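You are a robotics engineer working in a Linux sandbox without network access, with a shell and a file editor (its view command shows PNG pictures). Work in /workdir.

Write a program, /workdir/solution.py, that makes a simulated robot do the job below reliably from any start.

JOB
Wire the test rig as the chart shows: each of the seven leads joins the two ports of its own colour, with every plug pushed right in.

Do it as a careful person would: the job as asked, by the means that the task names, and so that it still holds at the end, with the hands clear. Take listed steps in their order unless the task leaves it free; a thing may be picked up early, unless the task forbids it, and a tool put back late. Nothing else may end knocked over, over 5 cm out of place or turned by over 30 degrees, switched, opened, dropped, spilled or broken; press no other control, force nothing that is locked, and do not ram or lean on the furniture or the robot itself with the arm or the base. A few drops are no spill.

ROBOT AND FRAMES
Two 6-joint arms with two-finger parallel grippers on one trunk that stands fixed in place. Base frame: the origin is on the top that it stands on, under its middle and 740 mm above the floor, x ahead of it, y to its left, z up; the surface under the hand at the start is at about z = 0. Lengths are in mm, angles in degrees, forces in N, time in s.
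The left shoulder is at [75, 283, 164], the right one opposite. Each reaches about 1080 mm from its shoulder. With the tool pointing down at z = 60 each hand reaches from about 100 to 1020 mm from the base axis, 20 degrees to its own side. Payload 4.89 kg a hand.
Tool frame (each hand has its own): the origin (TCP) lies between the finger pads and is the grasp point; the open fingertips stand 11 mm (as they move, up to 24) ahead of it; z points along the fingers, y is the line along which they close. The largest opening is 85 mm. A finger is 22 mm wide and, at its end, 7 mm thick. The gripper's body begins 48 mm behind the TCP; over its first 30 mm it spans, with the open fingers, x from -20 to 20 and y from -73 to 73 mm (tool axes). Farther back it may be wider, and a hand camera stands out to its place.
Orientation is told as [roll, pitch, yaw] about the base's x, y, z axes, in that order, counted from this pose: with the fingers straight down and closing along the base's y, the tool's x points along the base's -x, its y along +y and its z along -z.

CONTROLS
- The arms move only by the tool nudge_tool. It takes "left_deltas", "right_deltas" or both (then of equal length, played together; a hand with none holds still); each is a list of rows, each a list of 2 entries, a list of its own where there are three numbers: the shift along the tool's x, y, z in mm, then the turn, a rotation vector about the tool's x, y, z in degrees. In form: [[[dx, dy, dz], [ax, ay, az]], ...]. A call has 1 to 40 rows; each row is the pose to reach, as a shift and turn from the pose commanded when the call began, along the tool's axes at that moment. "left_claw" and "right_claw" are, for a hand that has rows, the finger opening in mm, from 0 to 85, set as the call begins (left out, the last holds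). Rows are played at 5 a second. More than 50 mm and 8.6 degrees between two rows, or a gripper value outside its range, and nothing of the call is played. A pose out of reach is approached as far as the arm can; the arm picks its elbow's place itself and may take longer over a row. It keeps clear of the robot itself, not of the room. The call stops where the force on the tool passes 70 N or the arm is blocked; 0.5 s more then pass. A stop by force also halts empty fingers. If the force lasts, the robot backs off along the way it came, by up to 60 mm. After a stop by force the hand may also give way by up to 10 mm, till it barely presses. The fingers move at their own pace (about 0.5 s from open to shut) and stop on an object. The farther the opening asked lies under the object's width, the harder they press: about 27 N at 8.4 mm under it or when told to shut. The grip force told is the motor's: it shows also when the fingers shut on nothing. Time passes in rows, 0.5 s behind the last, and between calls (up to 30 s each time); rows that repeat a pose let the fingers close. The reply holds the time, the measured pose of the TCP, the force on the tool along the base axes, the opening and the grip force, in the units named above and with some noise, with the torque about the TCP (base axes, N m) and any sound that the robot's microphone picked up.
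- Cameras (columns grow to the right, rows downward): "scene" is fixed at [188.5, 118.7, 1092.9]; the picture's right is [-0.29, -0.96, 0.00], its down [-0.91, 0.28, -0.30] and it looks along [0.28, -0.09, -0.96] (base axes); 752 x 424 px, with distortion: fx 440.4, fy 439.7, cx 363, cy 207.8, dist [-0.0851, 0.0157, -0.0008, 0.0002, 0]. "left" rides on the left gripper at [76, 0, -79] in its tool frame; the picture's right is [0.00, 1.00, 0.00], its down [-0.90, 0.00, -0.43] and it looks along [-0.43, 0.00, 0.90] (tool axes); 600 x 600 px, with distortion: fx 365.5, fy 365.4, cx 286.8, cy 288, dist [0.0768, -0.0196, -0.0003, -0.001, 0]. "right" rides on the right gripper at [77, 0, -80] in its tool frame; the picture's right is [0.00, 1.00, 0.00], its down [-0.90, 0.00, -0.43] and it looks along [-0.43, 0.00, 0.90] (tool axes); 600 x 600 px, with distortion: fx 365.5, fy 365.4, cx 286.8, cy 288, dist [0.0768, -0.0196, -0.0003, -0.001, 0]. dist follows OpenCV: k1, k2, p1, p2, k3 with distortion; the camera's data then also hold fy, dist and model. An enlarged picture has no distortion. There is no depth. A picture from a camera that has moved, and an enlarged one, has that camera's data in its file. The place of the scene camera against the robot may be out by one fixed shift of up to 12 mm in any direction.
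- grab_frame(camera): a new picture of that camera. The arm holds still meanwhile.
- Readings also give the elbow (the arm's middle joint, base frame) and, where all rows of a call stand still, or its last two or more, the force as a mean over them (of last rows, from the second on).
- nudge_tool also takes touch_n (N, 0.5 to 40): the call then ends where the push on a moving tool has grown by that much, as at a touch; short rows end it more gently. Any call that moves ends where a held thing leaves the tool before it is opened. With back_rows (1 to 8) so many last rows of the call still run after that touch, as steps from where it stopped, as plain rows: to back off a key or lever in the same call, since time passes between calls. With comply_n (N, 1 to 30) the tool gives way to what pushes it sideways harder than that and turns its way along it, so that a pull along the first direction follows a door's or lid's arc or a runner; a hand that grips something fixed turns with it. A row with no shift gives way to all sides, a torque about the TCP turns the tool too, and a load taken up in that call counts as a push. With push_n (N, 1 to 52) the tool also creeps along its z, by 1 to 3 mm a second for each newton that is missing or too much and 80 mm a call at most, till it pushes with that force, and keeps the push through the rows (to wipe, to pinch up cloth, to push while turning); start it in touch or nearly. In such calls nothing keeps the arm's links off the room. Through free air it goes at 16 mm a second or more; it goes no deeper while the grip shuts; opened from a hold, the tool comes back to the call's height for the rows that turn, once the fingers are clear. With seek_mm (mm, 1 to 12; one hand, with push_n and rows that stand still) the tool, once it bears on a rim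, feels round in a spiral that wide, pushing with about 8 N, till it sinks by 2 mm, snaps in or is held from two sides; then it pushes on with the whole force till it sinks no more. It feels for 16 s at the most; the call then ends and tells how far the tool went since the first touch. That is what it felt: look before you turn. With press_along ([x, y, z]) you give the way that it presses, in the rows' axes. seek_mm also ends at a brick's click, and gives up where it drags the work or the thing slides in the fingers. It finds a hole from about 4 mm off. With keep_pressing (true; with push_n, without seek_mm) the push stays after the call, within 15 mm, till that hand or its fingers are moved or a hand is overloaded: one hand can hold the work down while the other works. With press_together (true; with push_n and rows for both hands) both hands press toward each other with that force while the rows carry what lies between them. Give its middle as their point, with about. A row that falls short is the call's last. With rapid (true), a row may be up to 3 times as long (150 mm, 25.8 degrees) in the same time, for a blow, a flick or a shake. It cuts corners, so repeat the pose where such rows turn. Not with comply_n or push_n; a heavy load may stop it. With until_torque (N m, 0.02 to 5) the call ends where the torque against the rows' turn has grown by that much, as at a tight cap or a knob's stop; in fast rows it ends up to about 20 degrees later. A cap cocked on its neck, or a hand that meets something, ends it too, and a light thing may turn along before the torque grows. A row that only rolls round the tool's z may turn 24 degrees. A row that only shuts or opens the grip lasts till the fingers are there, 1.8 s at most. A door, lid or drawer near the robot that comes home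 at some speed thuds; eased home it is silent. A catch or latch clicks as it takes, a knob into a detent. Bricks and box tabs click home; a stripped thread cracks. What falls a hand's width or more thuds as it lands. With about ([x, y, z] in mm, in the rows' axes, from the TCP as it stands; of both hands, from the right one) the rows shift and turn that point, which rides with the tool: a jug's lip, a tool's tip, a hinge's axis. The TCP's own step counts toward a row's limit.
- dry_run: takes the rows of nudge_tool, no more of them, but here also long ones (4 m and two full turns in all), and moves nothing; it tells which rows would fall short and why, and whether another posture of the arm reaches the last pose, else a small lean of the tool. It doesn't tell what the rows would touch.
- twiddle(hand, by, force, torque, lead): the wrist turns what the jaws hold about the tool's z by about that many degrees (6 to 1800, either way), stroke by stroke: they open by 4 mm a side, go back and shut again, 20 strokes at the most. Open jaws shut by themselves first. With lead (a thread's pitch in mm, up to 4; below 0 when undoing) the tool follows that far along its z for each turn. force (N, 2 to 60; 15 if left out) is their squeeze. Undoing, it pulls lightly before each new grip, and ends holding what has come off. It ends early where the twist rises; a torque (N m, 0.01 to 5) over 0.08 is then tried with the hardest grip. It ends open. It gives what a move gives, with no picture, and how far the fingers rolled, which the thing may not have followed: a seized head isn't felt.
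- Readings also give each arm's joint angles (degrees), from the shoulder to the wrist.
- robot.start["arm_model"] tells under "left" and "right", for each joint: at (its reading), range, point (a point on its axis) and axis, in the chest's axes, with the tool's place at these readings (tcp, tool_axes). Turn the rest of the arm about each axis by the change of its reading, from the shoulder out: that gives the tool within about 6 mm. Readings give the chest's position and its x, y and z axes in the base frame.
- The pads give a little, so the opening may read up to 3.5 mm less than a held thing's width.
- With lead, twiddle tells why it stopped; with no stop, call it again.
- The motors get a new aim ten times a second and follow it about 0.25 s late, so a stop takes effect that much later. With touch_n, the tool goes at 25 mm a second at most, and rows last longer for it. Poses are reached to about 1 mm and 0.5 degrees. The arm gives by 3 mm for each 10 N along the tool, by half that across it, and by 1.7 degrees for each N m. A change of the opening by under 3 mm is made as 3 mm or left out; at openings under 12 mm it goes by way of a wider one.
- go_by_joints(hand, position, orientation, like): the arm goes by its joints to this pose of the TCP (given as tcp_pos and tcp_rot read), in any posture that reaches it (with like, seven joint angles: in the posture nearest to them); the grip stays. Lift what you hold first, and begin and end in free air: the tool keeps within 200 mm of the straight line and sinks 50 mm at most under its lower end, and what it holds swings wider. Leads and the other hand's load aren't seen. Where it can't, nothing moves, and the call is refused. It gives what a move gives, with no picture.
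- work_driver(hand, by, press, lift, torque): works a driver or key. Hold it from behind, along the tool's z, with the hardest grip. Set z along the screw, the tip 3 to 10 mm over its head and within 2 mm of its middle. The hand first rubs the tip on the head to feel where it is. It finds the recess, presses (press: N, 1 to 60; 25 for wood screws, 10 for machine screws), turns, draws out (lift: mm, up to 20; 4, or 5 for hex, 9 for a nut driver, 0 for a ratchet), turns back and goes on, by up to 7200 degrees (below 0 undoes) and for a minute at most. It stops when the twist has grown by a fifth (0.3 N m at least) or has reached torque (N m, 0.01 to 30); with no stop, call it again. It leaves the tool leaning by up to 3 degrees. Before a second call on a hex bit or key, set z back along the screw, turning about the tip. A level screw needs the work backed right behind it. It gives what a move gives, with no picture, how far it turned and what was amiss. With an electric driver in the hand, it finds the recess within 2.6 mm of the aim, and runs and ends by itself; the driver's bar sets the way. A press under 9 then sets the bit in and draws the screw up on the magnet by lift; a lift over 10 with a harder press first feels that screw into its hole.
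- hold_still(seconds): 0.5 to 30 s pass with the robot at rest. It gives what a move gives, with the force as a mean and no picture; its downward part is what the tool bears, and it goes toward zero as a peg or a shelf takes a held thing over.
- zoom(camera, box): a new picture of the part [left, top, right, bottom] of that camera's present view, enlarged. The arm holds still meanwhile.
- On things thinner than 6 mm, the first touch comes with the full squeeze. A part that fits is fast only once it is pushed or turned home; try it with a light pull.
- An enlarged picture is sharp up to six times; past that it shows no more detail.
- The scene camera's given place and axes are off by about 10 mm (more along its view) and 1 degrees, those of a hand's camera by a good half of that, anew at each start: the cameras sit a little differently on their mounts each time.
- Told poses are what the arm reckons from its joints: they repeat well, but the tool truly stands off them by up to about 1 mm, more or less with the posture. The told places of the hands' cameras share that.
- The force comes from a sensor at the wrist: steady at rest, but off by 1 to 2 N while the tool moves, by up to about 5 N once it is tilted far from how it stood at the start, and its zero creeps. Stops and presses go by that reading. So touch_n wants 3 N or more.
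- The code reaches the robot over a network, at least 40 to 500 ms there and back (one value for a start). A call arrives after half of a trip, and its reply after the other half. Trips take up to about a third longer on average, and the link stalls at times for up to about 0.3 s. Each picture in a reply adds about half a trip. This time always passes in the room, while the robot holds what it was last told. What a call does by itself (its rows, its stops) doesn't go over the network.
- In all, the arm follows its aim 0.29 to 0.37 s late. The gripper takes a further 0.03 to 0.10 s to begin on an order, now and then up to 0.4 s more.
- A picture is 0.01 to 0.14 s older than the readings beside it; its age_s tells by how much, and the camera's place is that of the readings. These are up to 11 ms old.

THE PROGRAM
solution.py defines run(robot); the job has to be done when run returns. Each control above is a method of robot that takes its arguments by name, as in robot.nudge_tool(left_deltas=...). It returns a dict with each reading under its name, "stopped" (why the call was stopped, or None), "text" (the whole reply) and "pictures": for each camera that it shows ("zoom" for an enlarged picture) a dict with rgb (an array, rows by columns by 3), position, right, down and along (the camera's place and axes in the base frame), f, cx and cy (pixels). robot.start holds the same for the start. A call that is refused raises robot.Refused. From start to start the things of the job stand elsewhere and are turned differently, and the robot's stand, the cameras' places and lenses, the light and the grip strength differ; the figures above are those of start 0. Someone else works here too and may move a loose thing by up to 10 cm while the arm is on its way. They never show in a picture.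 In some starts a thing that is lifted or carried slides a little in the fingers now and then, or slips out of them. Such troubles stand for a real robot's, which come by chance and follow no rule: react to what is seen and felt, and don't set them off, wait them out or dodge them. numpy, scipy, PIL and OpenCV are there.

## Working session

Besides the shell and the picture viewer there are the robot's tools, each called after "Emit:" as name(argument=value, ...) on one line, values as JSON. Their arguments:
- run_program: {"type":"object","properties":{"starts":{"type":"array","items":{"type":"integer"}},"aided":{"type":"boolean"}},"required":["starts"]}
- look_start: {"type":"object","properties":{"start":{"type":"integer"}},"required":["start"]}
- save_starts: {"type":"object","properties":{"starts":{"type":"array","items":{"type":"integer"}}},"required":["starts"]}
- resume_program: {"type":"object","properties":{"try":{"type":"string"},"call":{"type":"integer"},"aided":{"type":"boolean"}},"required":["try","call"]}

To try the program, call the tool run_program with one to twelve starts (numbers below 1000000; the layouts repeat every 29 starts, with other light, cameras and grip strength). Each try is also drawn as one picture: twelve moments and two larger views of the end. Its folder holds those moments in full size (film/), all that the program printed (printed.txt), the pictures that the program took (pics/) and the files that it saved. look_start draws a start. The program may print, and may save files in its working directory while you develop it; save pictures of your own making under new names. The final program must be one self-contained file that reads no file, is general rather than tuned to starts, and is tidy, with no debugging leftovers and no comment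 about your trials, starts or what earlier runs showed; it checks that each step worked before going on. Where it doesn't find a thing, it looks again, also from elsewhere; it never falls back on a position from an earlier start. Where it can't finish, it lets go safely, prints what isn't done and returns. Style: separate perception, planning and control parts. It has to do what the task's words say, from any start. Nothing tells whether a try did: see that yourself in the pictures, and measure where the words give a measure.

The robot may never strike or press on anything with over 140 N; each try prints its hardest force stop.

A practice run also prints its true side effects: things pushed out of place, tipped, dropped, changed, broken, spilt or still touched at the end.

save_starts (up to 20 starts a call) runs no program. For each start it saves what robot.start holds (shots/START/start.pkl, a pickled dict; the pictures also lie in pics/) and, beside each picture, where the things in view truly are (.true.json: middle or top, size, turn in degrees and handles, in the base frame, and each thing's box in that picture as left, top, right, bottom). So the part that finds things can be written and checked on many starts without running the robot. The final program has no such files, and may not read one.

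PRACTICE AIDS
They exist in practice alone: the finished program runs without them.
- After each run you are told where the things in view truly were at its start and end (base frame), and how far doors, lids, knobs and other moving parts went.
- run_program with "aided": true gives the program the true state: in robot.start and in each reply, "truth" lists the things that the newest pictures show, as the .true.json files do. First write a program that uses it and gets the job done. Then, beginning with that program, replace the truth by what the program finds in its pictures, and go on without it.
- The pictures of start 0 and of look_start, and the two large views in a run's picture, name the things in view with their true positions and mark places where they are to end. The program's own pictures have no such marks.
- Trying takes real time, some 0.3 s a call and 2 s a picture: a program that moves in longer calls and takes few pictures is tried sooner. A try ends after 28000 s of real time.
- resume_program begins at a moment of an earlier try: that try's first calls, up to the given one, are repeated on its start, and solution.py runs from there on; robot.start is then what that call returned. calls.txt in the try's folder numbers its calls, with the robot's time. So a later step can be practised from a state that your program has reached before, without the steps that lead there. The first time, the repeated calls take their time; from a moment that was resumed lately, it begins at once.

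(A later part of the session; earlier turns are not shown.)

View /workdir/v/a.png

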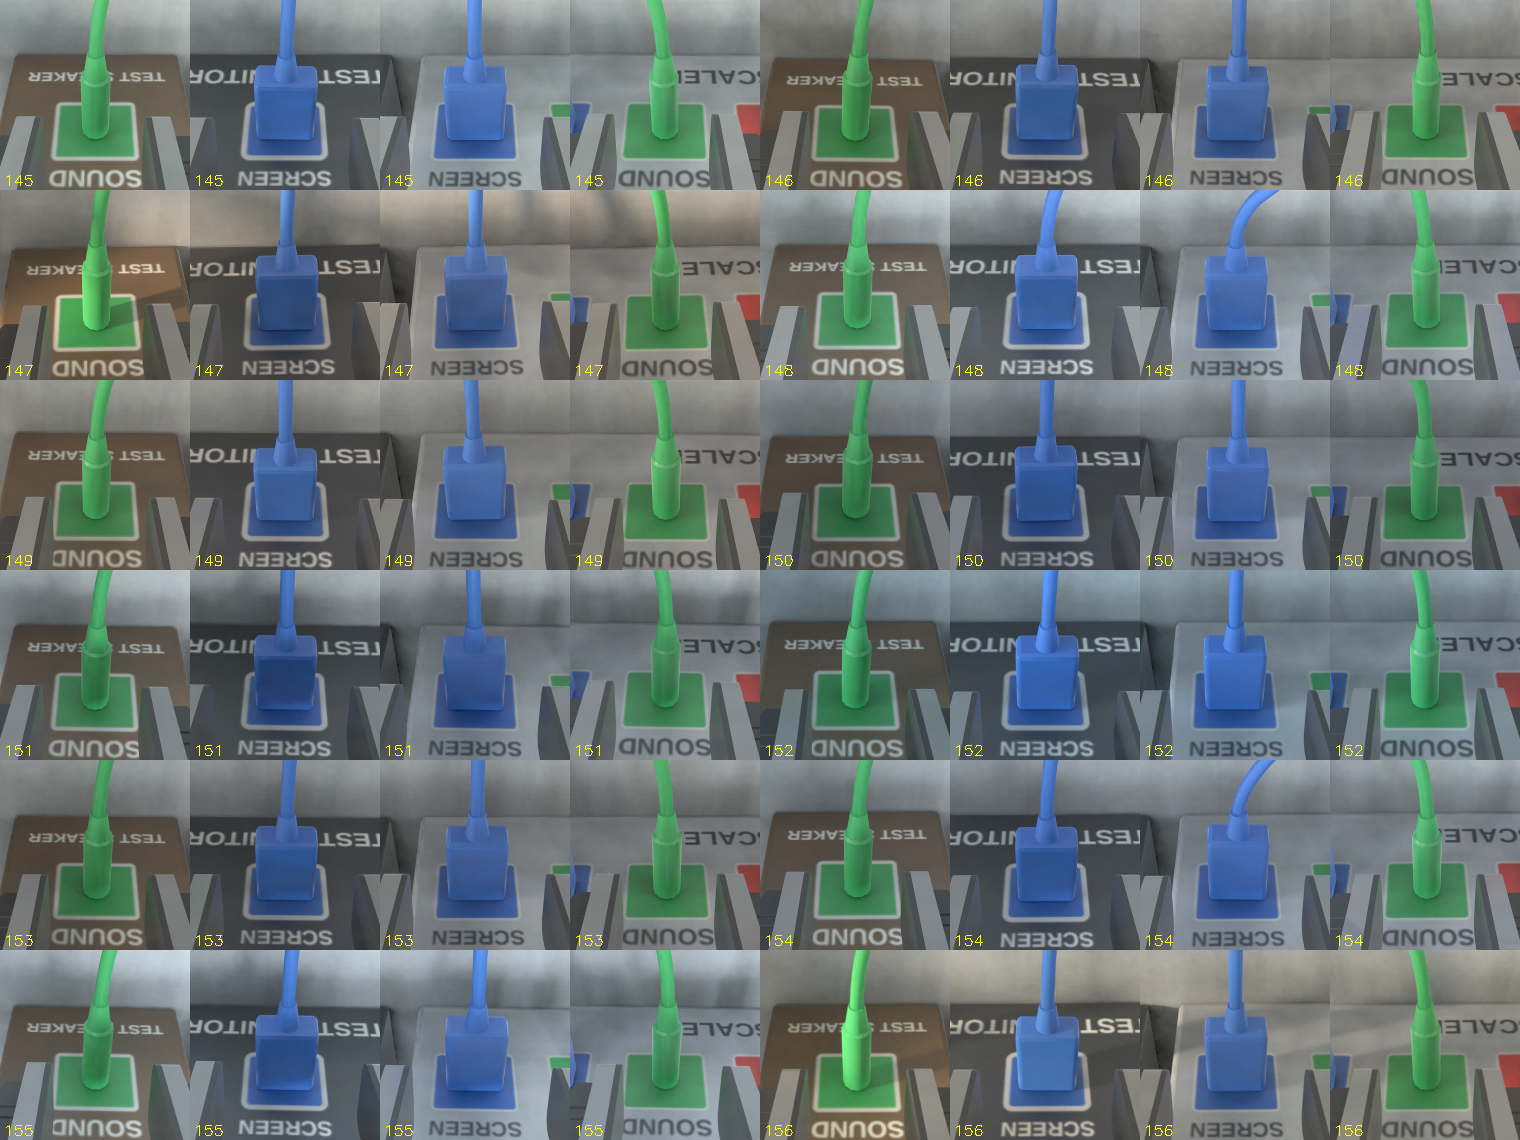

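View /workdir/v/b.png

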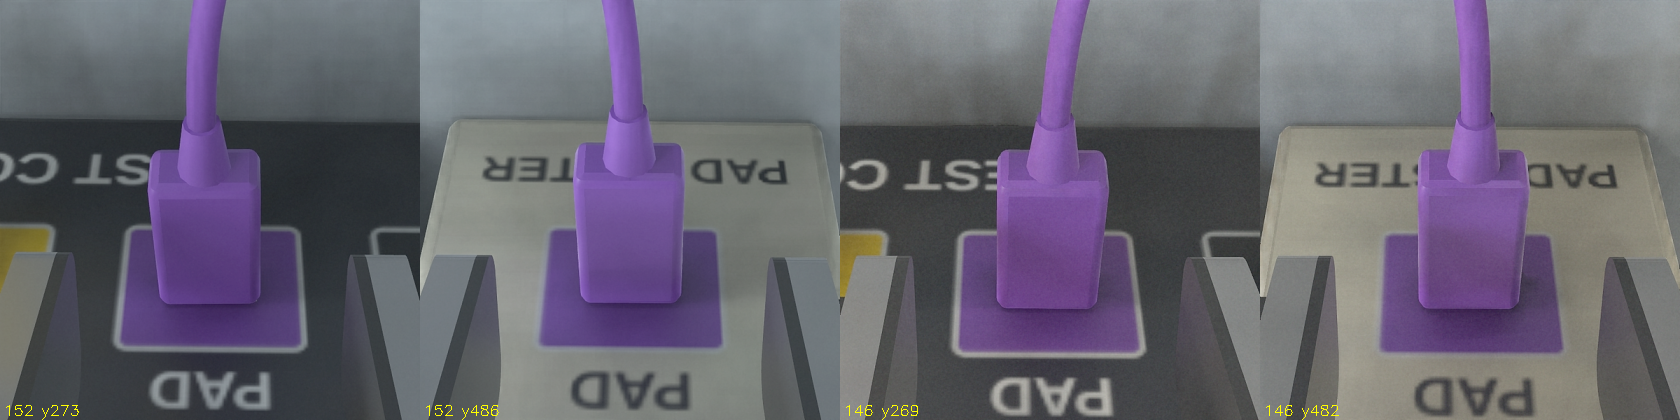

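Emit:
run_program(starts=[157,158,159,160,161,162,163,164,165,166,167,168])

```text
start 157: the program ran to its end; ended at 1335 s after 538 calls; force stops 0; side effects: none; picture: runs/037_start157/film.png
truly, at the start (base frame, mm): purple rig lead middle [307.0, 319.0, 2.0]; purple rig plug middle [417.0, 373.0, 5.0], turned -80.0 degrees; purple rig plug middle [428.0, 308.0, 5.0], turned -80.0 degrees; black rig lead middle [289.0, 120.0, 3.0]; black rig plug middle [409.0, 140.0, 5.0], turned -96.0 degrees; black rig plug middle [402.0, 74.0, 5.0], turned -96.0 degrees; yellow rig lead middle [305.0, 11.0, 3.0]; yellow rig plug middle [427.0, 17.0, 6.0], turned -104.0 degrees; yellow rig plug middle [411.0, -47.0, 6.0], turned -96.0 degrees; white rig lead middle [314.0, -49.0, 4.0]; white rig plug middle [431.0, -17.0, 6.0], turned -90.0 degrees; white rig plug middle [431.0, -83.0, 6.0], turned -90.0 degrees; red rig lead middle [283.0, -219.0, 3.0]; red rig plug middle [376.0, -140.0, 6.0], turned -66.0 degrees; red rig plug middle [403.0, -200.0, 6.0], turned -66.0 degrees; blue rig lead middle [309.0, -318.0, 3.0]
truly, at the end (base frame, mm): purple rig lead middle [391.0, 229.0, 26.0]; purple rig plug middle [496.0, 335.0, 42.0], turned -90.0 degrees; purple rig plug middle [496.0, 122.0, 42.0], turned -91.0 degrees; black rig lead middle [382.0, 209.0, 21.0]; black rig plug middle [496.0, 248.0, 42.0], turned -90.0 degrees; black rig plug middle [496.0, 164.0, 42.0], turned -90.0 degrees; yellow rig lead middle [385.0, 7.0, 21.0]; yellow rig plug middle [496.0, 80.0, 42.0], turned -90.0 degrees; yellow rig plug middle [496.0, -72.0, 42.0], turned -91.0 degrees; white rig lead middle [385.0, -33.0, 23.0]; white rig plug middle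 [496.0, 40.0, 42.0], turned -90.0 degrees; white rig plug middle [496.0, -112.0, 43.0], turned -90.0 degrees; red rig lead middle [385.0, -77.0, 22.0]; red rig plug middle [496.0, 0.0, 42.0], turned -90.0 degrees; red rig plug middle [496.0, -152.0, 42.0], turned -90.0 degrees; blue rig lead middle [382.0, -278.0, 21.0]
All seven leads are plugged in.

start 158: the program ran to its end; ended at 1510 s after 522 calls; force stops 0; side effects: none; picture: runs/037_start158/film.png
truly, at the start (base frame, mm): purple rig lead middle [299.0, 479.0, 2.0]; purple rig plug middle [420.0, 492.0, 5.0], turned -100.0 degrees; purple rig plug middle [408.0, 427.0, 5.0], turned -100.0 degrees; black rig lead middle [290.0, 273.0, 3.0]; black rig plug middle [410.0, 294.0, 5.0], turned -96.0 degrees; black rig plug middle [403.0, 228.0, 5.0], turned -96.0 degrees; yellow rig lead middle [341.0, 134.0, 4.0]; yellow rig plug middle [459.0, 164.0, 6.0], turned -94.0 degrees; yellow rig plug middle [457.0, 97.0, 6.0], turned -95.0 degrees; white rig lead middle [269.0, 148.0, 4.0]; white rig plug middle [387.0, 117.0, 6.0], turned -116.0 degrees; white rig plug middle [360.0, 68.0, 6.0], turned -118.0 degrees; red rig lead middle [328.0, -29.0, 4.0]; red rig plug middle [429.0, 39.0, 6.0], turned -72.0 degrees; red rig plug middle [449.0, -24.0, 6.0], turned -72.0 degrees; blue rig lead middle [235.0, -85.0, 3.0]
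truly, at the end (base frame, mm): purple rig lead middle [391.0, 380.0, 26.0]; purple rig plug middle [496.0, 485.0, 42.0], turned -90.0 degrees; purple rig plug middle [496.0, 272.0, 42.0], turned -90.0 degrees; black rig lead middle [381.0, 358.0, 21.0]; black rig plug middle [496.0, 398.0, 42.0], turned -90.0 degrees; black rig plug middle [496.0, 314.0, 42.0], turned -90.0 degrees; yellow rig lead middle [385.0, 155.0, 21.0]; yellow rig plug middle [496.0, 230.0, 42.0], turned -90.0 degrees; yellow rig plug middle [496.0, 78.0, 42.0], turned -90.0 degrees; white rig lead middle [386.0, 103.0, 22.0]; white rig plug middle [496.0, 190.0, 42.0], turned -90.0 degrees; white rig plug middle [496.0, 38.0, 42.0], turned -90.0 degrees; red rig lead middle [389.0, 91.0, 23.0]; red rig plug middle [496.0, 150.0, 42.0], turned -90.0 degrees; red rig plug middle [496.0, -2.0, 42.0], turned -90.0 degrees; blue rig lead middle [382.0, -136.0, 22.0]
All seven leads are plugged in.

start 159: the program ran to its end; ended at 1639 s after 649 calls; force stops 0; side effects: none; picture: runs/037_start159/film.png
truly, at the start (base frame, mm): purple rig lead middle [238.0, 289.0, 3.0]; purple rig plug middle [328.0, 375.0, 5.0], turned -58.0 degrees; purple rig plug middle [353.0, 313.0, 5.0], turned -58.0 degrees; black rig lead middle [243.0, 228.0, 5.0]; black rig plug middle [361.0, 235.0, 5.0], turned -98.0 degrees; black rig plug middle [357.0, 220.0, 5.0], turned -82.0 degrees; yellow rig lead middle [246.0, 161.0, 3.0]; yellow rig plug middle [362.0, 156.0, 6.0], turned -108.0 degrees; yellow rig plug middle [354.0, 97.0, 6.0], turned -108.0 degrees; white rig lead middle [300.0, 49.0, 3.0]; white rig plug middle [419.0, 91.0, 6.0], turned -97.0 degrees;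 white rig plug middle [411.0, 26.0, 6.0], turned -97.0 degrees; red rig lead middle [271.0, -60.0, 3.0]; red rig plug middle [393.0, -52.0, 6.0], turned -102.0 degrees; red rig plug middle [379.0, -116.0, 6.0], turned -102.0 degrees; blue rig lead middle [256.0, -288.0, 6.0]
truly, at the end (base frame, mm): purple rig lead middle [350.0, 295.0, 26.0]; purple rig plug middle [446.0, 385.0, 42.0], turned -90.0 degrees; purple rig plug middle [446.0, 172.0, 42.0], turned -91.0 degrees; black rig lead middle [337.0, 254.0, 20.0]; black rig plug middle [446.0, 298.0, 42.0], turned -89.0 degrees; black rig plug middle [446.0, 214.0, 42.0], turned -90.0 degrees; yellow rig lead middle [335.0, 57.0, 23.0]; yellow rig plug middle [446.0, 130.0, 42.0], turned -90.0 degrees; yellow rig plug middle [446.0, -22.0, 42.0], turned -91.0 degrees; white rig lead middle [338.0, -3.0, 22.0]; white rig plug middle [446.0, 90.0, 42.0], turned -90.0 degrees; white rig plug middle [446.0, -62.0, 42.0], turned -90.0 degrees; red rig lead middle [336.0, -18.0, 21.0]; red rig plug middle [446.0, 50.0, 42.0], turned -90.0 degrees; red rig plug middle [446.0, -102.0, 42.0], turned -90.0 degrees; blue rig lead middle [334.0, -234.0, 23.0]
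setback: the fingers hold something else than the plug's body
setback: the fingers hold something else than the plug's body
setback: a finger landed on something
All seven leads are plugged in.

start 160: the program ran to its end; ended at 1524 s after 587 calls; force stops 0; side effects: none; picture: runs/037_start160/film.png
truly, at the start (base frame, mm): purple rig lead middle [189.0, 286.0, 3.0]; purple rig plug middle [313.0, 318.0, 5.0], turned -91.0 degrees; purple rig plug middle [297.0, 225.0, 5.0], turned -103.0 degrees; black rig lead middle [288.0, 314.0, 3.0]; black rig plug middle [403.0, 272.0, 5.0], turned -126.0 degrees; black rig plug middle [363.0, 219.0, 5.0], turned -120.0 degrees; yellow rig lead middle [265.0, 61.0, 3.0]; yellow rig plug middle [343.0, 154.0, 6.0], turned -54.0 degrees; yellow rig plug middle [380.0, 100.0, 6.0], turned -59.0 degrees; white rig lead middle [270.0, -33.0, 3.0]; white rig plug middle [370.0, 21.0, 6.0], turned -76.0 degrees; white rig plug middle [394.0, -20.0, 6.0], turned -74.0 degrees; red rig lead middle [282.0, -150.0, 3.0]; red rig plug middle [384.0, -82.0, 6.0], turned -72.0 degrees; red rig plug middle [404.0, -145.0, 6.0], turned -72.0 degrees; blue rig lead middle [247.0, -250.0, 5.0]
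truly, at the end (base frame, mm): purple rig lead middle [341.0, 279.0, 26.0]; purple rig plug middle [446.0, 385.0, 42.0], turned -90.0 degrees; purple rig plug middle [446.0, 172.0, 42.0], turned -90.0 degrees; black rig lead middle [332.0, 251.0, 21.0]; black rig plug middle [446.0, 298.0, 42.0], turned -90.0 degrees; black rig plug middle [446.0, 214.0, 42.0], turned -90.0 degrees; yellow rig lead middle [335.0, 53.0, 22.0]; yellow rig plug middle [446.0, 130.0, 42.0], turned -90.0 degrees; yellow rig plug middle [446.0, -22.0, 42.0], turned -90.0 degrees; white rig lead middle [337.0, 0.0, 22.0]; white rig plug middle [446.0, 90.0, 42.0], turned -90.0 degrees; white rig plug middle [446.0, -62.0, 42.0], turned -90.0 degrees; red rig lead middle [336.0, -17.0, 22.0]; red rig plug middle [446.0, 50.0, 42.0], turned -90.0 degrees; red rig plug middle [446.0, -102.0, 42.0], turned -90.0 degrees; blue rig lead middle [333.0, -239.0, 23.0]
All seven leads are plugged in.

start 161: the program ran to its end; ended at 1316 s after 529 calls; force stops 0; side effects: none; picture: runs/037_start161/film.png
truly, at the start (base frame, mm): purple rig lead middle [303.0, 472.0, 3.0]; purple rig plug middle [418.0, 431.0, 5.0], turned -126.0 degrees; purple rig plug middle [378.0, 377.0, 5.0], turned -126.0 degrees; black rig lead middle [325.0, 374.0, 3.0]; black rig plug middle [446.0, 378.0, 5.0], turned -104.0 degrees; black rig plug middle [430.0, 314.0, 5.0], turned -104.0 degrees; yellow rig lead middle [338.0, 171.0, 3.0]; yellow rig plug middle [456.0, 194.0, 6.0], turned -93.0 degrees; yellow rig plug middle [453.0, 130.0, 6.0], turned -96.0 degrees; white rig lead middle [324.0, 54.0, 3.0]; white rig plug middle [445.0, 81.0, 6.0], turned -91.0 degrees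; white rig plug middle [438.0, 16.0, 6.0], turned -97.0 degrees; red rig lead middle [303.0, -75.0, 3.0]; red rig plug middle [428.0, -49.0, 6.0], turned -94.0 degrees; red rig plug middle [412.0, -114.0, 6.0], turned -89.0 degrees; blue rig lead middle [219.0, -127.0, 4.0]
truly, at the end (base frame, mm): purple rig lead middle [391.0, 330.0, 26.0]; purple rig plug middle [496.0, 435.0, 42.0], turned -90.0 degrees; purple rig plug middle [496.0, 222.0, 42.0], turned -91.0 degrees; black rig lead middle [382.0, 303.0, 21.0]; black rig plug middle [496.0, 348.0, 42.0], turned -90.0 degrees; black rig plug middle [496.0, 264.0, 42.0], turned -90.0 degrees; yellow rig lead middle [385.0, 106.0, 22.0]; yellow rig plug middle [496.0, 180.0, 42.0], turned -90.0 degrees; yellow rig plug middle [496.0, 28.0, 42.0], turned -90.0 degrees; white rig lead middle [385.0, 61.0, 21.0]; white rig plug middle [496.0, 140.0, 42.0], turned -90.0 degrees; white rig plug middle [496.0, -12.0, 42.0], turned -90.0 degrees; red rig lead middle [385.0, 16.0, 23.0]; red rig plug middle [496.0, 100.0, 42.0], turned -90.0 degrees; red rig plug middle [496.0, -52.0, 42.0], turned -90.0 degrees; blue rig lead middle [381.0, -185.0, 23.0]
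All seven leads are plugged in.

start 162: the program ran to its end; ended at 1708 s after 638 calls; force stops 0; side effects: none; picture: runs/037_start162/film.png
truly, at the start (base frame, mm): purple rig lead middle [255.0, 425.0, 2.0]; purple rig plug middle [373.0, 454.0, 5.0], turned -92.0 degrees; purple rig plug middle [371.0, 388.0, 5.0], turned -92.0 degrees; black rig lead middle [162.0, 169.0, 3.0]; black rig plug middle [279.0, 203.0, 5.0], turned -90.0 degrees; black rig plug middle [279.0, 137.0, 5.0], turned -90.0 degrees; yellow rig lead middle [245.0, 82.0, 5.0]; yellow rig plug middle [344.0, 149.0, 6.0], turned -77.0 degrees; yellow rig plug middle [358.0, 85.0, 6.0], turned -77.0 degrees; white rig lead middle [198.0, -32.0, 3.0]; white rig plug middle [285.0, 52.0, 6.0], turned -62.0 degrees; white rig plug middle [317.0, -5.0, 6.0], turned -62.0 degrees; red rig lead middle [230.0, -59.0, 4.0]; red rig plug middle [364.0, -51.0, 6.0], turned -96.0 degrees; red rig plug middle [323.0, -118.0, 6.0], turned -101.0 degrees; blue rig lead middle [113.0, -192.0, 3.0]
truly, at the end (base frame, mm): purple rig lead middle [290.0, 276.0, 15.0]; purple rig plug middle [368.0, 432.0, 5.0], turned -36.0 degrees; purple rig plug middle [396.0, 172.0, 42.0], turned -90.0 degrees; black rig lead middle [282.0, 262.0, 21.0]; black rig plug middle [396.0, 298.0, 42.0], turned -90.0 degrees; black rig plug middle [396.0, 214.0, 42.0], turned -89.0 degrees; yellow rig lead middle [292.0, 37.0, 26.0]; yellow rig plug middle [396.0, 130.0, 42.0], turned -89.0 degrees; yellow rig plug middle [396.0, -22.0, 42.0], turned -90.0 degrees; white rig lead middle [285.0, 14.0, 21.0]; white rig plug middle [396.0, 90.0, 42.0], turned -90.0 degrees; white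 rig plug middle [396.0, -62.0, 42.0], turned -91.0 degrees; red rig lead middle [285.0, -30.0, 22.0]; red rig plug middle [396.0, 50.0, 42.0], turned -90.0 degrees; red rig plug middle [396.0, -102.0, 42.0], turned -90.0 degrees; blue rig lead middle [291.0, -237.0, 23.0]
Not done: the leads purple

start 163: the program ran to its end; ended at 1280 s after 535 calls; force stops 0; side effects: none; picture: runs/037_start163/film.png
truly, at the start (base frame, mm): purple rig lead middle [242.0, 521.0, 2.0]; purple rig plug middle [363.0, 508.0, 5.0], turned -112.0 degrees; purple rig plug middle [338.0, 447.0, 5.0], turned -112.0 degrees; black rig lead middle [241.0, 308.0, 3.0]; black rig plug middle [354.0, 352.0, 5.0], turned -85.0 degrees; black rig plug middle [360.0, 286.0, 5.0], turned -85.0 degrees; yellow rig lead middle [244.0, 216.0, 3.0]; yellow rig plug middle [360.0, 253.0, 6.0], turned -88.0 degrees; yellow rig plug middle [362.0, 187.0, 6.0], turned -88.0 degrees; white rig lead middle [260.0, 111.0, 3.0]; white rig plug middle [380.0, 136.0, 6.0], turned -94.0 degrees; white rig plug middle [375.0, 70.0, 6.0], turned -94.0 degrees; red rig lead middle [240.0, 28.0, 3.0]; red rig plug middle [362.0, 23.0, 6.0], turned -108.0 degrees; red rig plug middle [342.0, -40.0, 6.0], turned -108.0 degrees; blue rig lead middle [258.0, -110.0, 3.0]
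truly, at the end (base frame, mm): purple rig lead middle [341.0, 380.0, 26.0]; purple rig plug middle [446.0, 485.0, 42.0], turned -90.0 degrees; purple rig plug middle [446.0, 272.0, 42.0], turned -90.0 degrees; black rig lead middle [332.0, 349.0, 21.0]; black rig plug middle [446.0, 398.0, 42.0], turned -90.0 degrees; black rig plug middle [446.0, 314.0, 42.0], turned -90.0 degrees; yellow rig lead middle [335.0, 157.0, 21.0]; yellow rig plug middle [446.0, 230.0, 42.0], turned -90.0 degrees; yellow rig plug middle [446.0, 78.0, 42.0], turned -90.0 degrees; white rig lead middle [335.0, 117.0, 23.0]; white rig plug middle [446.0, 190.0, 42.0], turned -90.0 degrees; white rig plug middle [446.0, 38.0, 42.0], turned -90.0 degrees; red rig lead middle [334.0, 72.0, 23.0]; red rig plug middle [446.0, 150.0, 42.0], turned -90.0 degrees; red rig plug middle [446.0, -2.0, 42.0], turned -90.0 degrees; blue rig lead middle [332.0, -139.0, 21.0]
All seven leads are plugged in.

start 164: the program ran to its end; ended at 1409 s after 565 calls; force stops 0; side effects: none; picture: runs/037_start164/film.png
truly, at the start (base frame, mm): purple rig lead middle [284.0, 478.0, 2.0]; purple rig plug middle [404.0, 495.0, 5.0], turned -98.0 degrees; purple rig plug middle [395.0, 429.0, 5.0], turned -98.0 degrees; black rig lead middle [287.0, 360.0, 3.0]; black rig plug middle [406.0, 380.0, 5.0], turned -96.0 degrees; black rig plug middle [400.0, 314.0, 5.0], turned -96.0 degrees; yellow rig lead middle [218.0, 255.0, 3.0]; yellow rig plug middle [340.0, 264.0, 6.0], turned -101.0 degrees; yellow rig plug middle [327.0, 200.0, 6.0], turned -101.0 degrees; white rig lead middle [287.0, 150.0, 3.0]; white rig plug middle [407.0, 126.0, 6.0], turned -117.0 degrees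; white rig plug middle [377.0, 67.0, 6.0], turned -117.0 degrees; red rig lead middle [260.0, 44.0, 3.0]; red rig plug middle [379.0, 19.0, 6.0], turned -117.0 degrees; red rig plug middle [349.0, -39.0, 6.0], turned -117.0 degrees; blue rig lead middle [299.0, -126.0, 3.0]
truly, at the end (base frame, mm): purple rig lead middle [341.0, 379.0, 26.0]; purple rig plug middle [446.0, 485.0, 42.0], turned -90.0 degrees; purple rig plug middle [446.0, 272.0, 42.0], turned -90.0 degrees; black rig lead middle [332.0, 354.0, 22.0]; black rig plug middle [446.0, 398.0, 42.0], turned -90.0 degrees; black rig plug middle [446.0, 314.0, 42.0], turned -90.0 degrees; yellow rig lead middle [335.0, 153.0, 22.0]; yellow rig plug middle [446.0, 230.0, 42.0], turned -90.0 degrees; yellow rig plug middle [446.0, 78.0, 42.0], turned -90.0 degrees; white rig lead middle [335.0, 113.0, 22.0]; white rig plug middle [446.0, 190.0, 42.0], turned -90.0 degrees; white rig plug middle [446.0, 38.0, 42.0], turned -90.0 degrees; red rig lead middle [335.0, 76.0, 21.0]; red rig plug middle [446.0, 150.0, 42.0], turned -90.0 degrees; red rig plug middle [446.0, -2.0, 42.0], turned -90.0 degrees; blue rig lead middle [332.0, -128.0, 21.0]
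All seven leads are plugged in.

start 165: the program ran to its end; ended at 4455 s after 1414 calls; force stops 0; side effects: none; picture: runs/037_start165/film.png
truly, at the start (base frame, mm): purple rig lead middle [311.0, 466.0, 2.0]; purple rig plug middle [429.0, 436.0, 5.0], turned -120.0 degrees; purple rig plug middle [396.0, 379.0, 5.0], turned -120.0 degrees; black rig lead middle [336.0, 227.0, 4.0]; black rig plug middle [437.0, 303.0, 5.0], turned -65.0 degrees; black rig plug middle [451.0, 241.0, 5.0], turned -66.0 degrees; yellow rig lead middle [345.0, 163.0, 3.0]; yellow rig plug middle [460.0, 195.0, 6.0], turned -90.0 degrees; yellow rig plug middle [465.0, 132.0, 6.0], turned -90.0 degrees; white rig lead middle [232.0, 165.0, 4.0]; white rig plug middle [348.0, 148.0, 6.0], turned -109.0 degrees; white rig plug middle [335.0, 97.0, 6.0], turned -114.0 degrees; red rig lead middle [304.0, -12.0, 3.0]; red rig plug middle [405.0, 56.0, 6.0], turned -72.0 degrees; red rig plug middle [426.0, -7.0, 6.0], turned -72.0 degrees; blue rig lead middle [282.0, -204.0, 3.0]
truly, at the end (base frame, mm): purple rig lead middle [391.0, 330.0, 26.0]; purple rig plug middle [496.0, 435.0, 42.0], turned -90.0 degrees; purple rig plug middle [496.0, 222.0, 42.0], turned -90.0 degrees; black rig lead middle [381.0, 303.0, 21.0]; black rig plug middle [496.0, 348.0, 42.0], turned -90.0 degrees; black rig plug middle [496.0, 264.0, 41.0], turned -90.0 degrees; yellow rig lead middle [385.0, 104.0, 22.0]; yellow rig plug middle [496.0, 180.0, 42.0], turned -90.0 degrees; yellow rig plug middle [496.0, 28.0, 42.0], turned -90.0 degrees; white rig lead middle [384.0, 66.0, 23.0]; white rig plug middle [496.0, 140.0, 42.0], turned -90.0 degrees;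 white rig plug middle [496.0, -12.0, 42.0], turned -90.0 degrees; red rig lead middle [385.0, 22.0, 21.0]; red rig plug middle [496.0, 100.0, 42.0], turned -90.0 degrees; red rig plug middle [496.0, -52.0, 42.0], turned -90.0 degrees; blue rig lead middle [383.0, -163.0, 16.0]
l got
setback: stopped in row 7 (right hand): the force on the tool changed by as much as was asked; the commanded pose now lies on the row's line, as far along as the tool got
setback: stopped in row 7 (right hand): the force on the tool changed by as much as was asked; the commanded pose now lies on the row's line, as far along as the tool got
setback: stopped in row 7 (right hand): the force on the tool changed by as much as was asked; the commanded pose now lies on the row's line, as far along as the tool got
setback: stopped in row 7 (right hand): the force on the tool changed by as much as was asked; the commanded pose now lies on the row's line, as far along as the tool got
setback: stopped in row 7 (right hand): the force on the tool changed by as much as was asked; the commanded pose now lies on the row's line, as far along as the tool got
setback: stopped in row 7 (right hand): the force on the tool changed by as much as was asked; the commanded pose now lies on the row's line, as far along as the tool got
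setback: the fingers shut on nothing
setback: stopped in row 7 (right hand): the force on the tool changed by as much as was asked; the commanded pose now lies on the row's line, as far along as the tool got
setback: stopped in row 7 (right hand): the force on the tool changed by as much as was asked; the commanded pose now lies on the row's line, as far along as the tool got
setback: stopped in row 7 (right hand): the force on the tool changed by as much as was asked; the commanded pose now lies on the row's line, as far along as the tool got
setback: a finger landed on something
setback: stopped in row 7 (right hand): the force on the tool changed by as much as was asked; the commanded pose now lies on the row's line, as far along as the tool got
setback: stopped in row 7 (right hand): the force on the tool changed by as much as was asked; the commanded pose now lies on the row's line, as far along as the tool got
setback: stopped in row 7 (right hand): the force on the tool changed by as much as was asked; the commanded pose now lies on the row's line, as far along as the tool got
setback: stopped in row 7 (right hand): the force on the tool changed by as much as was asked; the commanded pose now lies on the row's line, as far along as the tool got
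setback: stopped in row 8 (right hand): the force on the tool changed by as much as was asked; the commanded pose now lies on the row's line, as far along as the tool got
Not done: the leads blue

start 166: the program ran to its end; ended at 1446 s after 602 calls; force stops 0; side effects: none; picture: runs/037_start166/film.png
truly, at the start (base frame, mm): purple rig lead middle [266.0, 377.0, 2.0]; purple rig plug middle [382.0, 412.0, 5.0], turned -90.0 degrees; purple rig plug middle [383.0, 346.0, 5.0], turned -90.0 degrees; black rig lead middle [324.0, 286.0, 3.0]; black rig plug middle [443.0, 311.0, 5.0], turned -94.0 degrees; black rig plug middle [439.0, 246.0, 5.0], turned -94.0 degrees; yellow rig lead middle [298.0, 253.0, 4.0]; yellow rig plug middle [418.0, 277.0, 6.0], turned -95.0 degrees; yellow rig plug middle [412.0, 211.0, 6.0], turned -95.0 degrees; white rig lead middle [284.0, 137.0, 3.0]; white rig plug middle [405.0, 146.0, 6.0], turned -101.0 degrees; white rig plug middle [392.0, 82.0, 6.0], turned -101.0 degrees; red rig lead middle [331.0, -58.0, 3.0]; red rig plug middle [443.0, -10.0, 6.0], turned -83.0 degrees; red rig plug middle [451.0, -76.0, 6.0], turned -83.0 degrees; blue rig lead middle [323.0, -255.0, 3.0]
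truly, at the end (base frame, mm): purple rig lead middle [391.0, 329.0, 26.0]; purple rig plug middle [496.0, 435.0, 42.0], turned -90.0 degrees; purple rig plug middle [496.0, 222.0, 42.0], turned -90.0 degrees; black rig lead middle [382.0, 307.0, 21.0]; black rig plug middle [496.0, 348.0, 42.0], turned -90.0 degrees; black rig plug middle [496.0, 264.0, 42.0], turned -90.0 degrees; yellow rig lead middle [385.0, 102.0, 23.0]; yellow rig plug middle [496.0, 180.0, 42.0], turned -90.0 degrees; yellow rig plug middle [496.0, 28.0, 42.0], turned -90.0 degrees; white rig lead middle [385.0, 67.0, 22.0]; white rig plug middle [496.0, 140.0, 42.0], turned -90.0 degrees; white rig plug middle [496.0, -12.0, 42.0], turned -90.0 degrees; red rig lead middle [385.0, 22.0, 22.0]; red rig plug middle [496.0, 100.0, 42.0], turned -90.0 degrees; red rig plug middle [496.0, -52.0, 42.0], turned -90.0 degrees; blue rig lead middle [382.0, -178.0, 21.0]
setback: the fingers shut on nothing
All seven leads are plugged in.

start 167: the program ran to its end; ended at 1552 s after 607 calls; force stops 0; side effects: none; picture: runs/037_start167/film.png
truly, at the start (base frame, mm): purple rig lead middle [257.0, 254.0, 3.0]; purple rig plug middle [377.0, 253.0, 5.0], turned -107.0 degrees; purple rig plug middle [362.0, 188.0, 5.0], turned -107.0 degrees; black rig lead middle [339.0, 261.0, 3.0]; black rig plug middle [461.0, 262.0, 5.0], turned -105.0 degrees; black rig plug middle [443.0, 198.0, 5.0], turned -105.0 degrees; yellow rig lead middle [340.0, 62.0, 3.0]; yellow rig plug middle [449.0, 115.0, 6.0], turned -80.0 degrees; yellow rig plug middle [461.0, 50.0, 6.0], turned -80.0 degrees; white rig lead middle [327.0, -31.0, 3.0]; white rig plug middle [446.0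, -6.0, 6.0], turned -94.0 degrees; white rig plug middle [442.0, -72.0, 6.0], turned -94.0 degrees; red rig lead middle [342.0, -119.0, 3.0]; red rig plug middle [464.0, -107.0, 6.0], turned -100.0 degrees; red rig plug middle [452.0, -172.0, 6.0], turned -100.0 degrees; blue rig lead middle [191.0, -223.0, 3.0]
truly, at the end (base frame, mm): purple rig lead middle [391.0, 228.0, 26.0]; purple rig plug middle [496.0, 335.0, 42.0], turned -90.0 degrees; purple rig plug middle [496.0, 122.0, 42.0], turned -90.0 degrees; black rig lead middle [382.0, 214.0, 21.0]; black rig plug middle [496.0, 248.0, 42.0], turned -90.0 degrees; black rig plug middle [496.0, 164.0, 42.0], turned -90.0 degrees; yellow rig lead middle [385.0, 6.0, 22.0]; yellow rig plug middle [496.0, 80.0, 42.0], turned -90.0 degrees; yellow rig plug middle [496.0, -72.0, 42.0], turned -91.0 degrees; white rig lead middle [389.0, -49.0, 19.0]; white rig plug middle [496.0, 39.0, 42.0], turned -88.0 degrees; white rig plug middle [496.0, -112.0, 41.0], turned -90.0 degrees; red rig lead middle [384.0, -77.0, 23.0]; red rig plug middle [496.0, 0.0, 42.0], turned -90.0 degrees; red rig plug middle [496.0, -152.0, 42.0], turned -90.0 degrees; blue rig lead middle [382.0, -292.0, 22.0]
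All seven leads are plugged in.

start 168: the program ran to its end; ended at 1440 s after 586 calls; force stops 0; side effects: none; picture: runs/037_start168/film.png
truly, at the start (base frame, mm): purple rig lead middle [282.0, 357.0, 2.0]; purple rig plug middle [402.0, 380.0, 5.0], turned -95.0 degrees; purple rig plug middle [396.0, 314.0, 5.0], turned -95.0 degrees; black rig lead middle [324.0, 137.0, 3.0]; black rig plug middle [447.0, 170.0, 5.0], turned -89.0 degrees; black rig plug middle [434.0, 103.0, 5.0], turned -87.0 degrees; yellow rig lead middle [278.0, 82.0, 4.0]; yellow rig plug middle [387.0, 137.0, 6.0], turned -78.0 degrees; yellow rig plug middle [400.0, 73.0, 6.0], turned -80.0 degrees; white rig lead middle [311.0, -60.0, 3.0]; white rig plug middle [399.0, 25.0, 6.0], turned -62.0 degrees; white rig plug middle [430.0, -33.0, 6.0], turned -62.0 degrees; red rig lead middle [341.0, -153.0, 3.0]; red rig plug middle [442.0, -85.0, 6.0], turned -72.0 degrees; red rig plug middle [463.0, -147.0, 6.0], turned -72.0 degrees; blue rig lead middle [344.0, -218.0, 6.0]
truly, at the end (base frame, mm): purple rig lead middle [391.0, 281.0, 29.0]; purple rig plug middle [496.0, 385.0, 42.0], turned -90.0 degrees; purple rig plug middle [496.0, 172.0, 42.0], turned -90.0 degrees; black rig lead middle [415.0, 217.0, 28.0]; black rig plug middle [496.0, 298.0, 42.0], turned -91.0 degrees; black rig plug middle [496.0, 215.0, 42.0], turned -92.0 degrees; yellow rig lead middle [392.0, 79.0, 20.0]; yellow rig plug middle [496.0, 130.0, 42.0], turned -90.0 degrees; yellow rig plug middle [496.0, -22.0, 42.0], turned -90.0 degrees; white rig lead middle [385.0, 13.0, 22.0]; white rig plug middle [496.0, 90.0, 42.0], turned -90.0 degrees; white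 rig plug middle [496.0, -62.0, 42.0], turned -90.0 degrees; red rig lead middle [385.0, -25.0, 23.0]; red rig plug middle [496.0, 50.0, 42.0], turned -90.0 degrees; red rig plug middle [496.0, -102.0, 42.0], turned -90.0 degrees; blue rig lead middle [383.0, -236.0, 22.0]
All seven leads are plugged in.
```

```bash
cd /workdir; cut -c1-60 runs/037_start165/printed.txt | uniq -c; ls runs/037_start165/film runs/037_start165/pics | wc -l; ls runs/037_start165/pics | grep png | tr '\n' ' ' | sed 's/.png//g' | cut -c1-3000
```

```text
      1 setback: no plug lies there
      1 setback: stopped in row 8 (right hand): the force on the too
     12 setback: stopped in row 7 (right hand): the force on the too
      1 setback: stopped in row 8 (right hand): the force on the too
     13 setback: stopped in row 7 (right hand): the force on the too
      1 setback: no plug lies there
      9 setback: stopped in row 7 (right hand): the force on the too
      1 setback: the fingers shut on nothing
      3 setback: stopped in row 7 (right hand): the force on the too
      1 setback: a finger landed on something
      4 setback: stopped in row 7 (right hand): the force on the too
      1 setback: stopped in row 8 (right hand): the force on the too
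      1 Not done: the leads blue
1029
000_left 000_right 000_scene 005_left 006_right 009_left 010_right 013_left 014_right 016_left 017_right 020_left 021_right 023_left 024_right 027_left 028_right 032_left 034_left 037_left 039_left 041_left 044_left 046_left 048_left 051_left 053_left 055_left 058_left 060_left 062_left 065_left 069_right 071_right 074_right 076_right 078_right 081_right 083_right 085_right 088_right 090_right 092_right 095_right 097_right 1000_right 1002_left 1003_right 1011_left 1012_right 1014_left 1015_right 1017_left 1018_right 1026_left 1027_right 1029_left 102_left 1030_right 1032_left 1033_right 103_right 1042_left 1043_right 1045_left 1046_right 1048_left 1049_right 1057_left 1058_right 1060_left 1061_right 1063_left 1064_right 106_left 1072_left 1073_right 1075_left 1076_right 1079_left 107_right 1080_right 1088_left 1089_right 1091_left 1092_right 1094_left 1095_right 1101_zoom 1105_left 1106_right 1108_left 1109_right 110_left 1111_left 1112_right 111_right 1120_left 1121_right 1124_left 1125_right 1127_left 1128_right 1136_left 1137_right 1139_left 1140_right 1142_left 1143_right 1158_left 1159_right 1161_left 1162_right 1164_left 1165_right 1182_left 1183_right 1185_left 1186_right 1188_left 1189_right 118_zoom 1197_left 1198_right 1200_left 1201_right 1203_left 1204_right 1212_left 1213_right 1215_left 1216_right 1218_left 1219_right 1227_left 1228_right 1230_left 1231_right 1233_left 1234_right 1243_left 1244_right 1246_left 1247_right 1249_left 124_zoom 1250_right 1258_left 1259_right 1261_left 1262_right 1264_left 1265_right 1280_left 1281_right 1283_left 1284_right 1286_left 1287_right 1295_left 1296_right 1298_left 1299_right 129_zoom 1302_left 1303_right 1319_left 1320_right 1322_left 1323_right 1325_left 1326_right 1334_left 1335_right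 1337_left 1338_right 1340_left 1341_right 1354_left 1355_right 1357_left 1358_right 1360_left 1361_right 1370_left 1371_right 1373_left 1374_right 1376_left 1377_right 1385_left 1386_right 1388_left 1389_right 138_left 1391_left 1392_right 139_right 1400_left 1401_right 1403_left 1404_right 1406_left 1407_right 1418_left 1419_right 1421_left 1422_right 1424_left 1425_right 142_left 1433_left 1434_right 1437_left 1438_right 143_right 1440_left 1441_right 1449_left 1450_right 1452_left 1453_right 1455_left 1456_right 145_left 1464_left 1465_right 1467_left 1468_right 146_right 1470_left 1471_right 1479_left 1480_right 1482_left 1483_right 1485_left 1486_right 152_zoom 158_zoom 166_zoom 176_left 177_right 179_left 180_right 183_left 184_right 191_zoom 196_zoom 201_zoom 209_left 210_right 212_left 213_right 215_left 216_right 223_zoom 228_zoom 234_zoom 243_left 245_right 247_left 248_right 250_left 251_right 258_zoom 263_zoom 270_zoom 278_left 279_right 282_left 283_right 285_left 286_right 291_zoom 296_zoom 304_zoom 312_left 313_right 315_left 316_right 318_left 319_right 324_zoom 330_zoom 334_zoom 344_left 345_right 347_left 348_right 350_left 351_right 356_zoom 361_zoom 369_zoom 377_left 378_right 380_left 381_
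```

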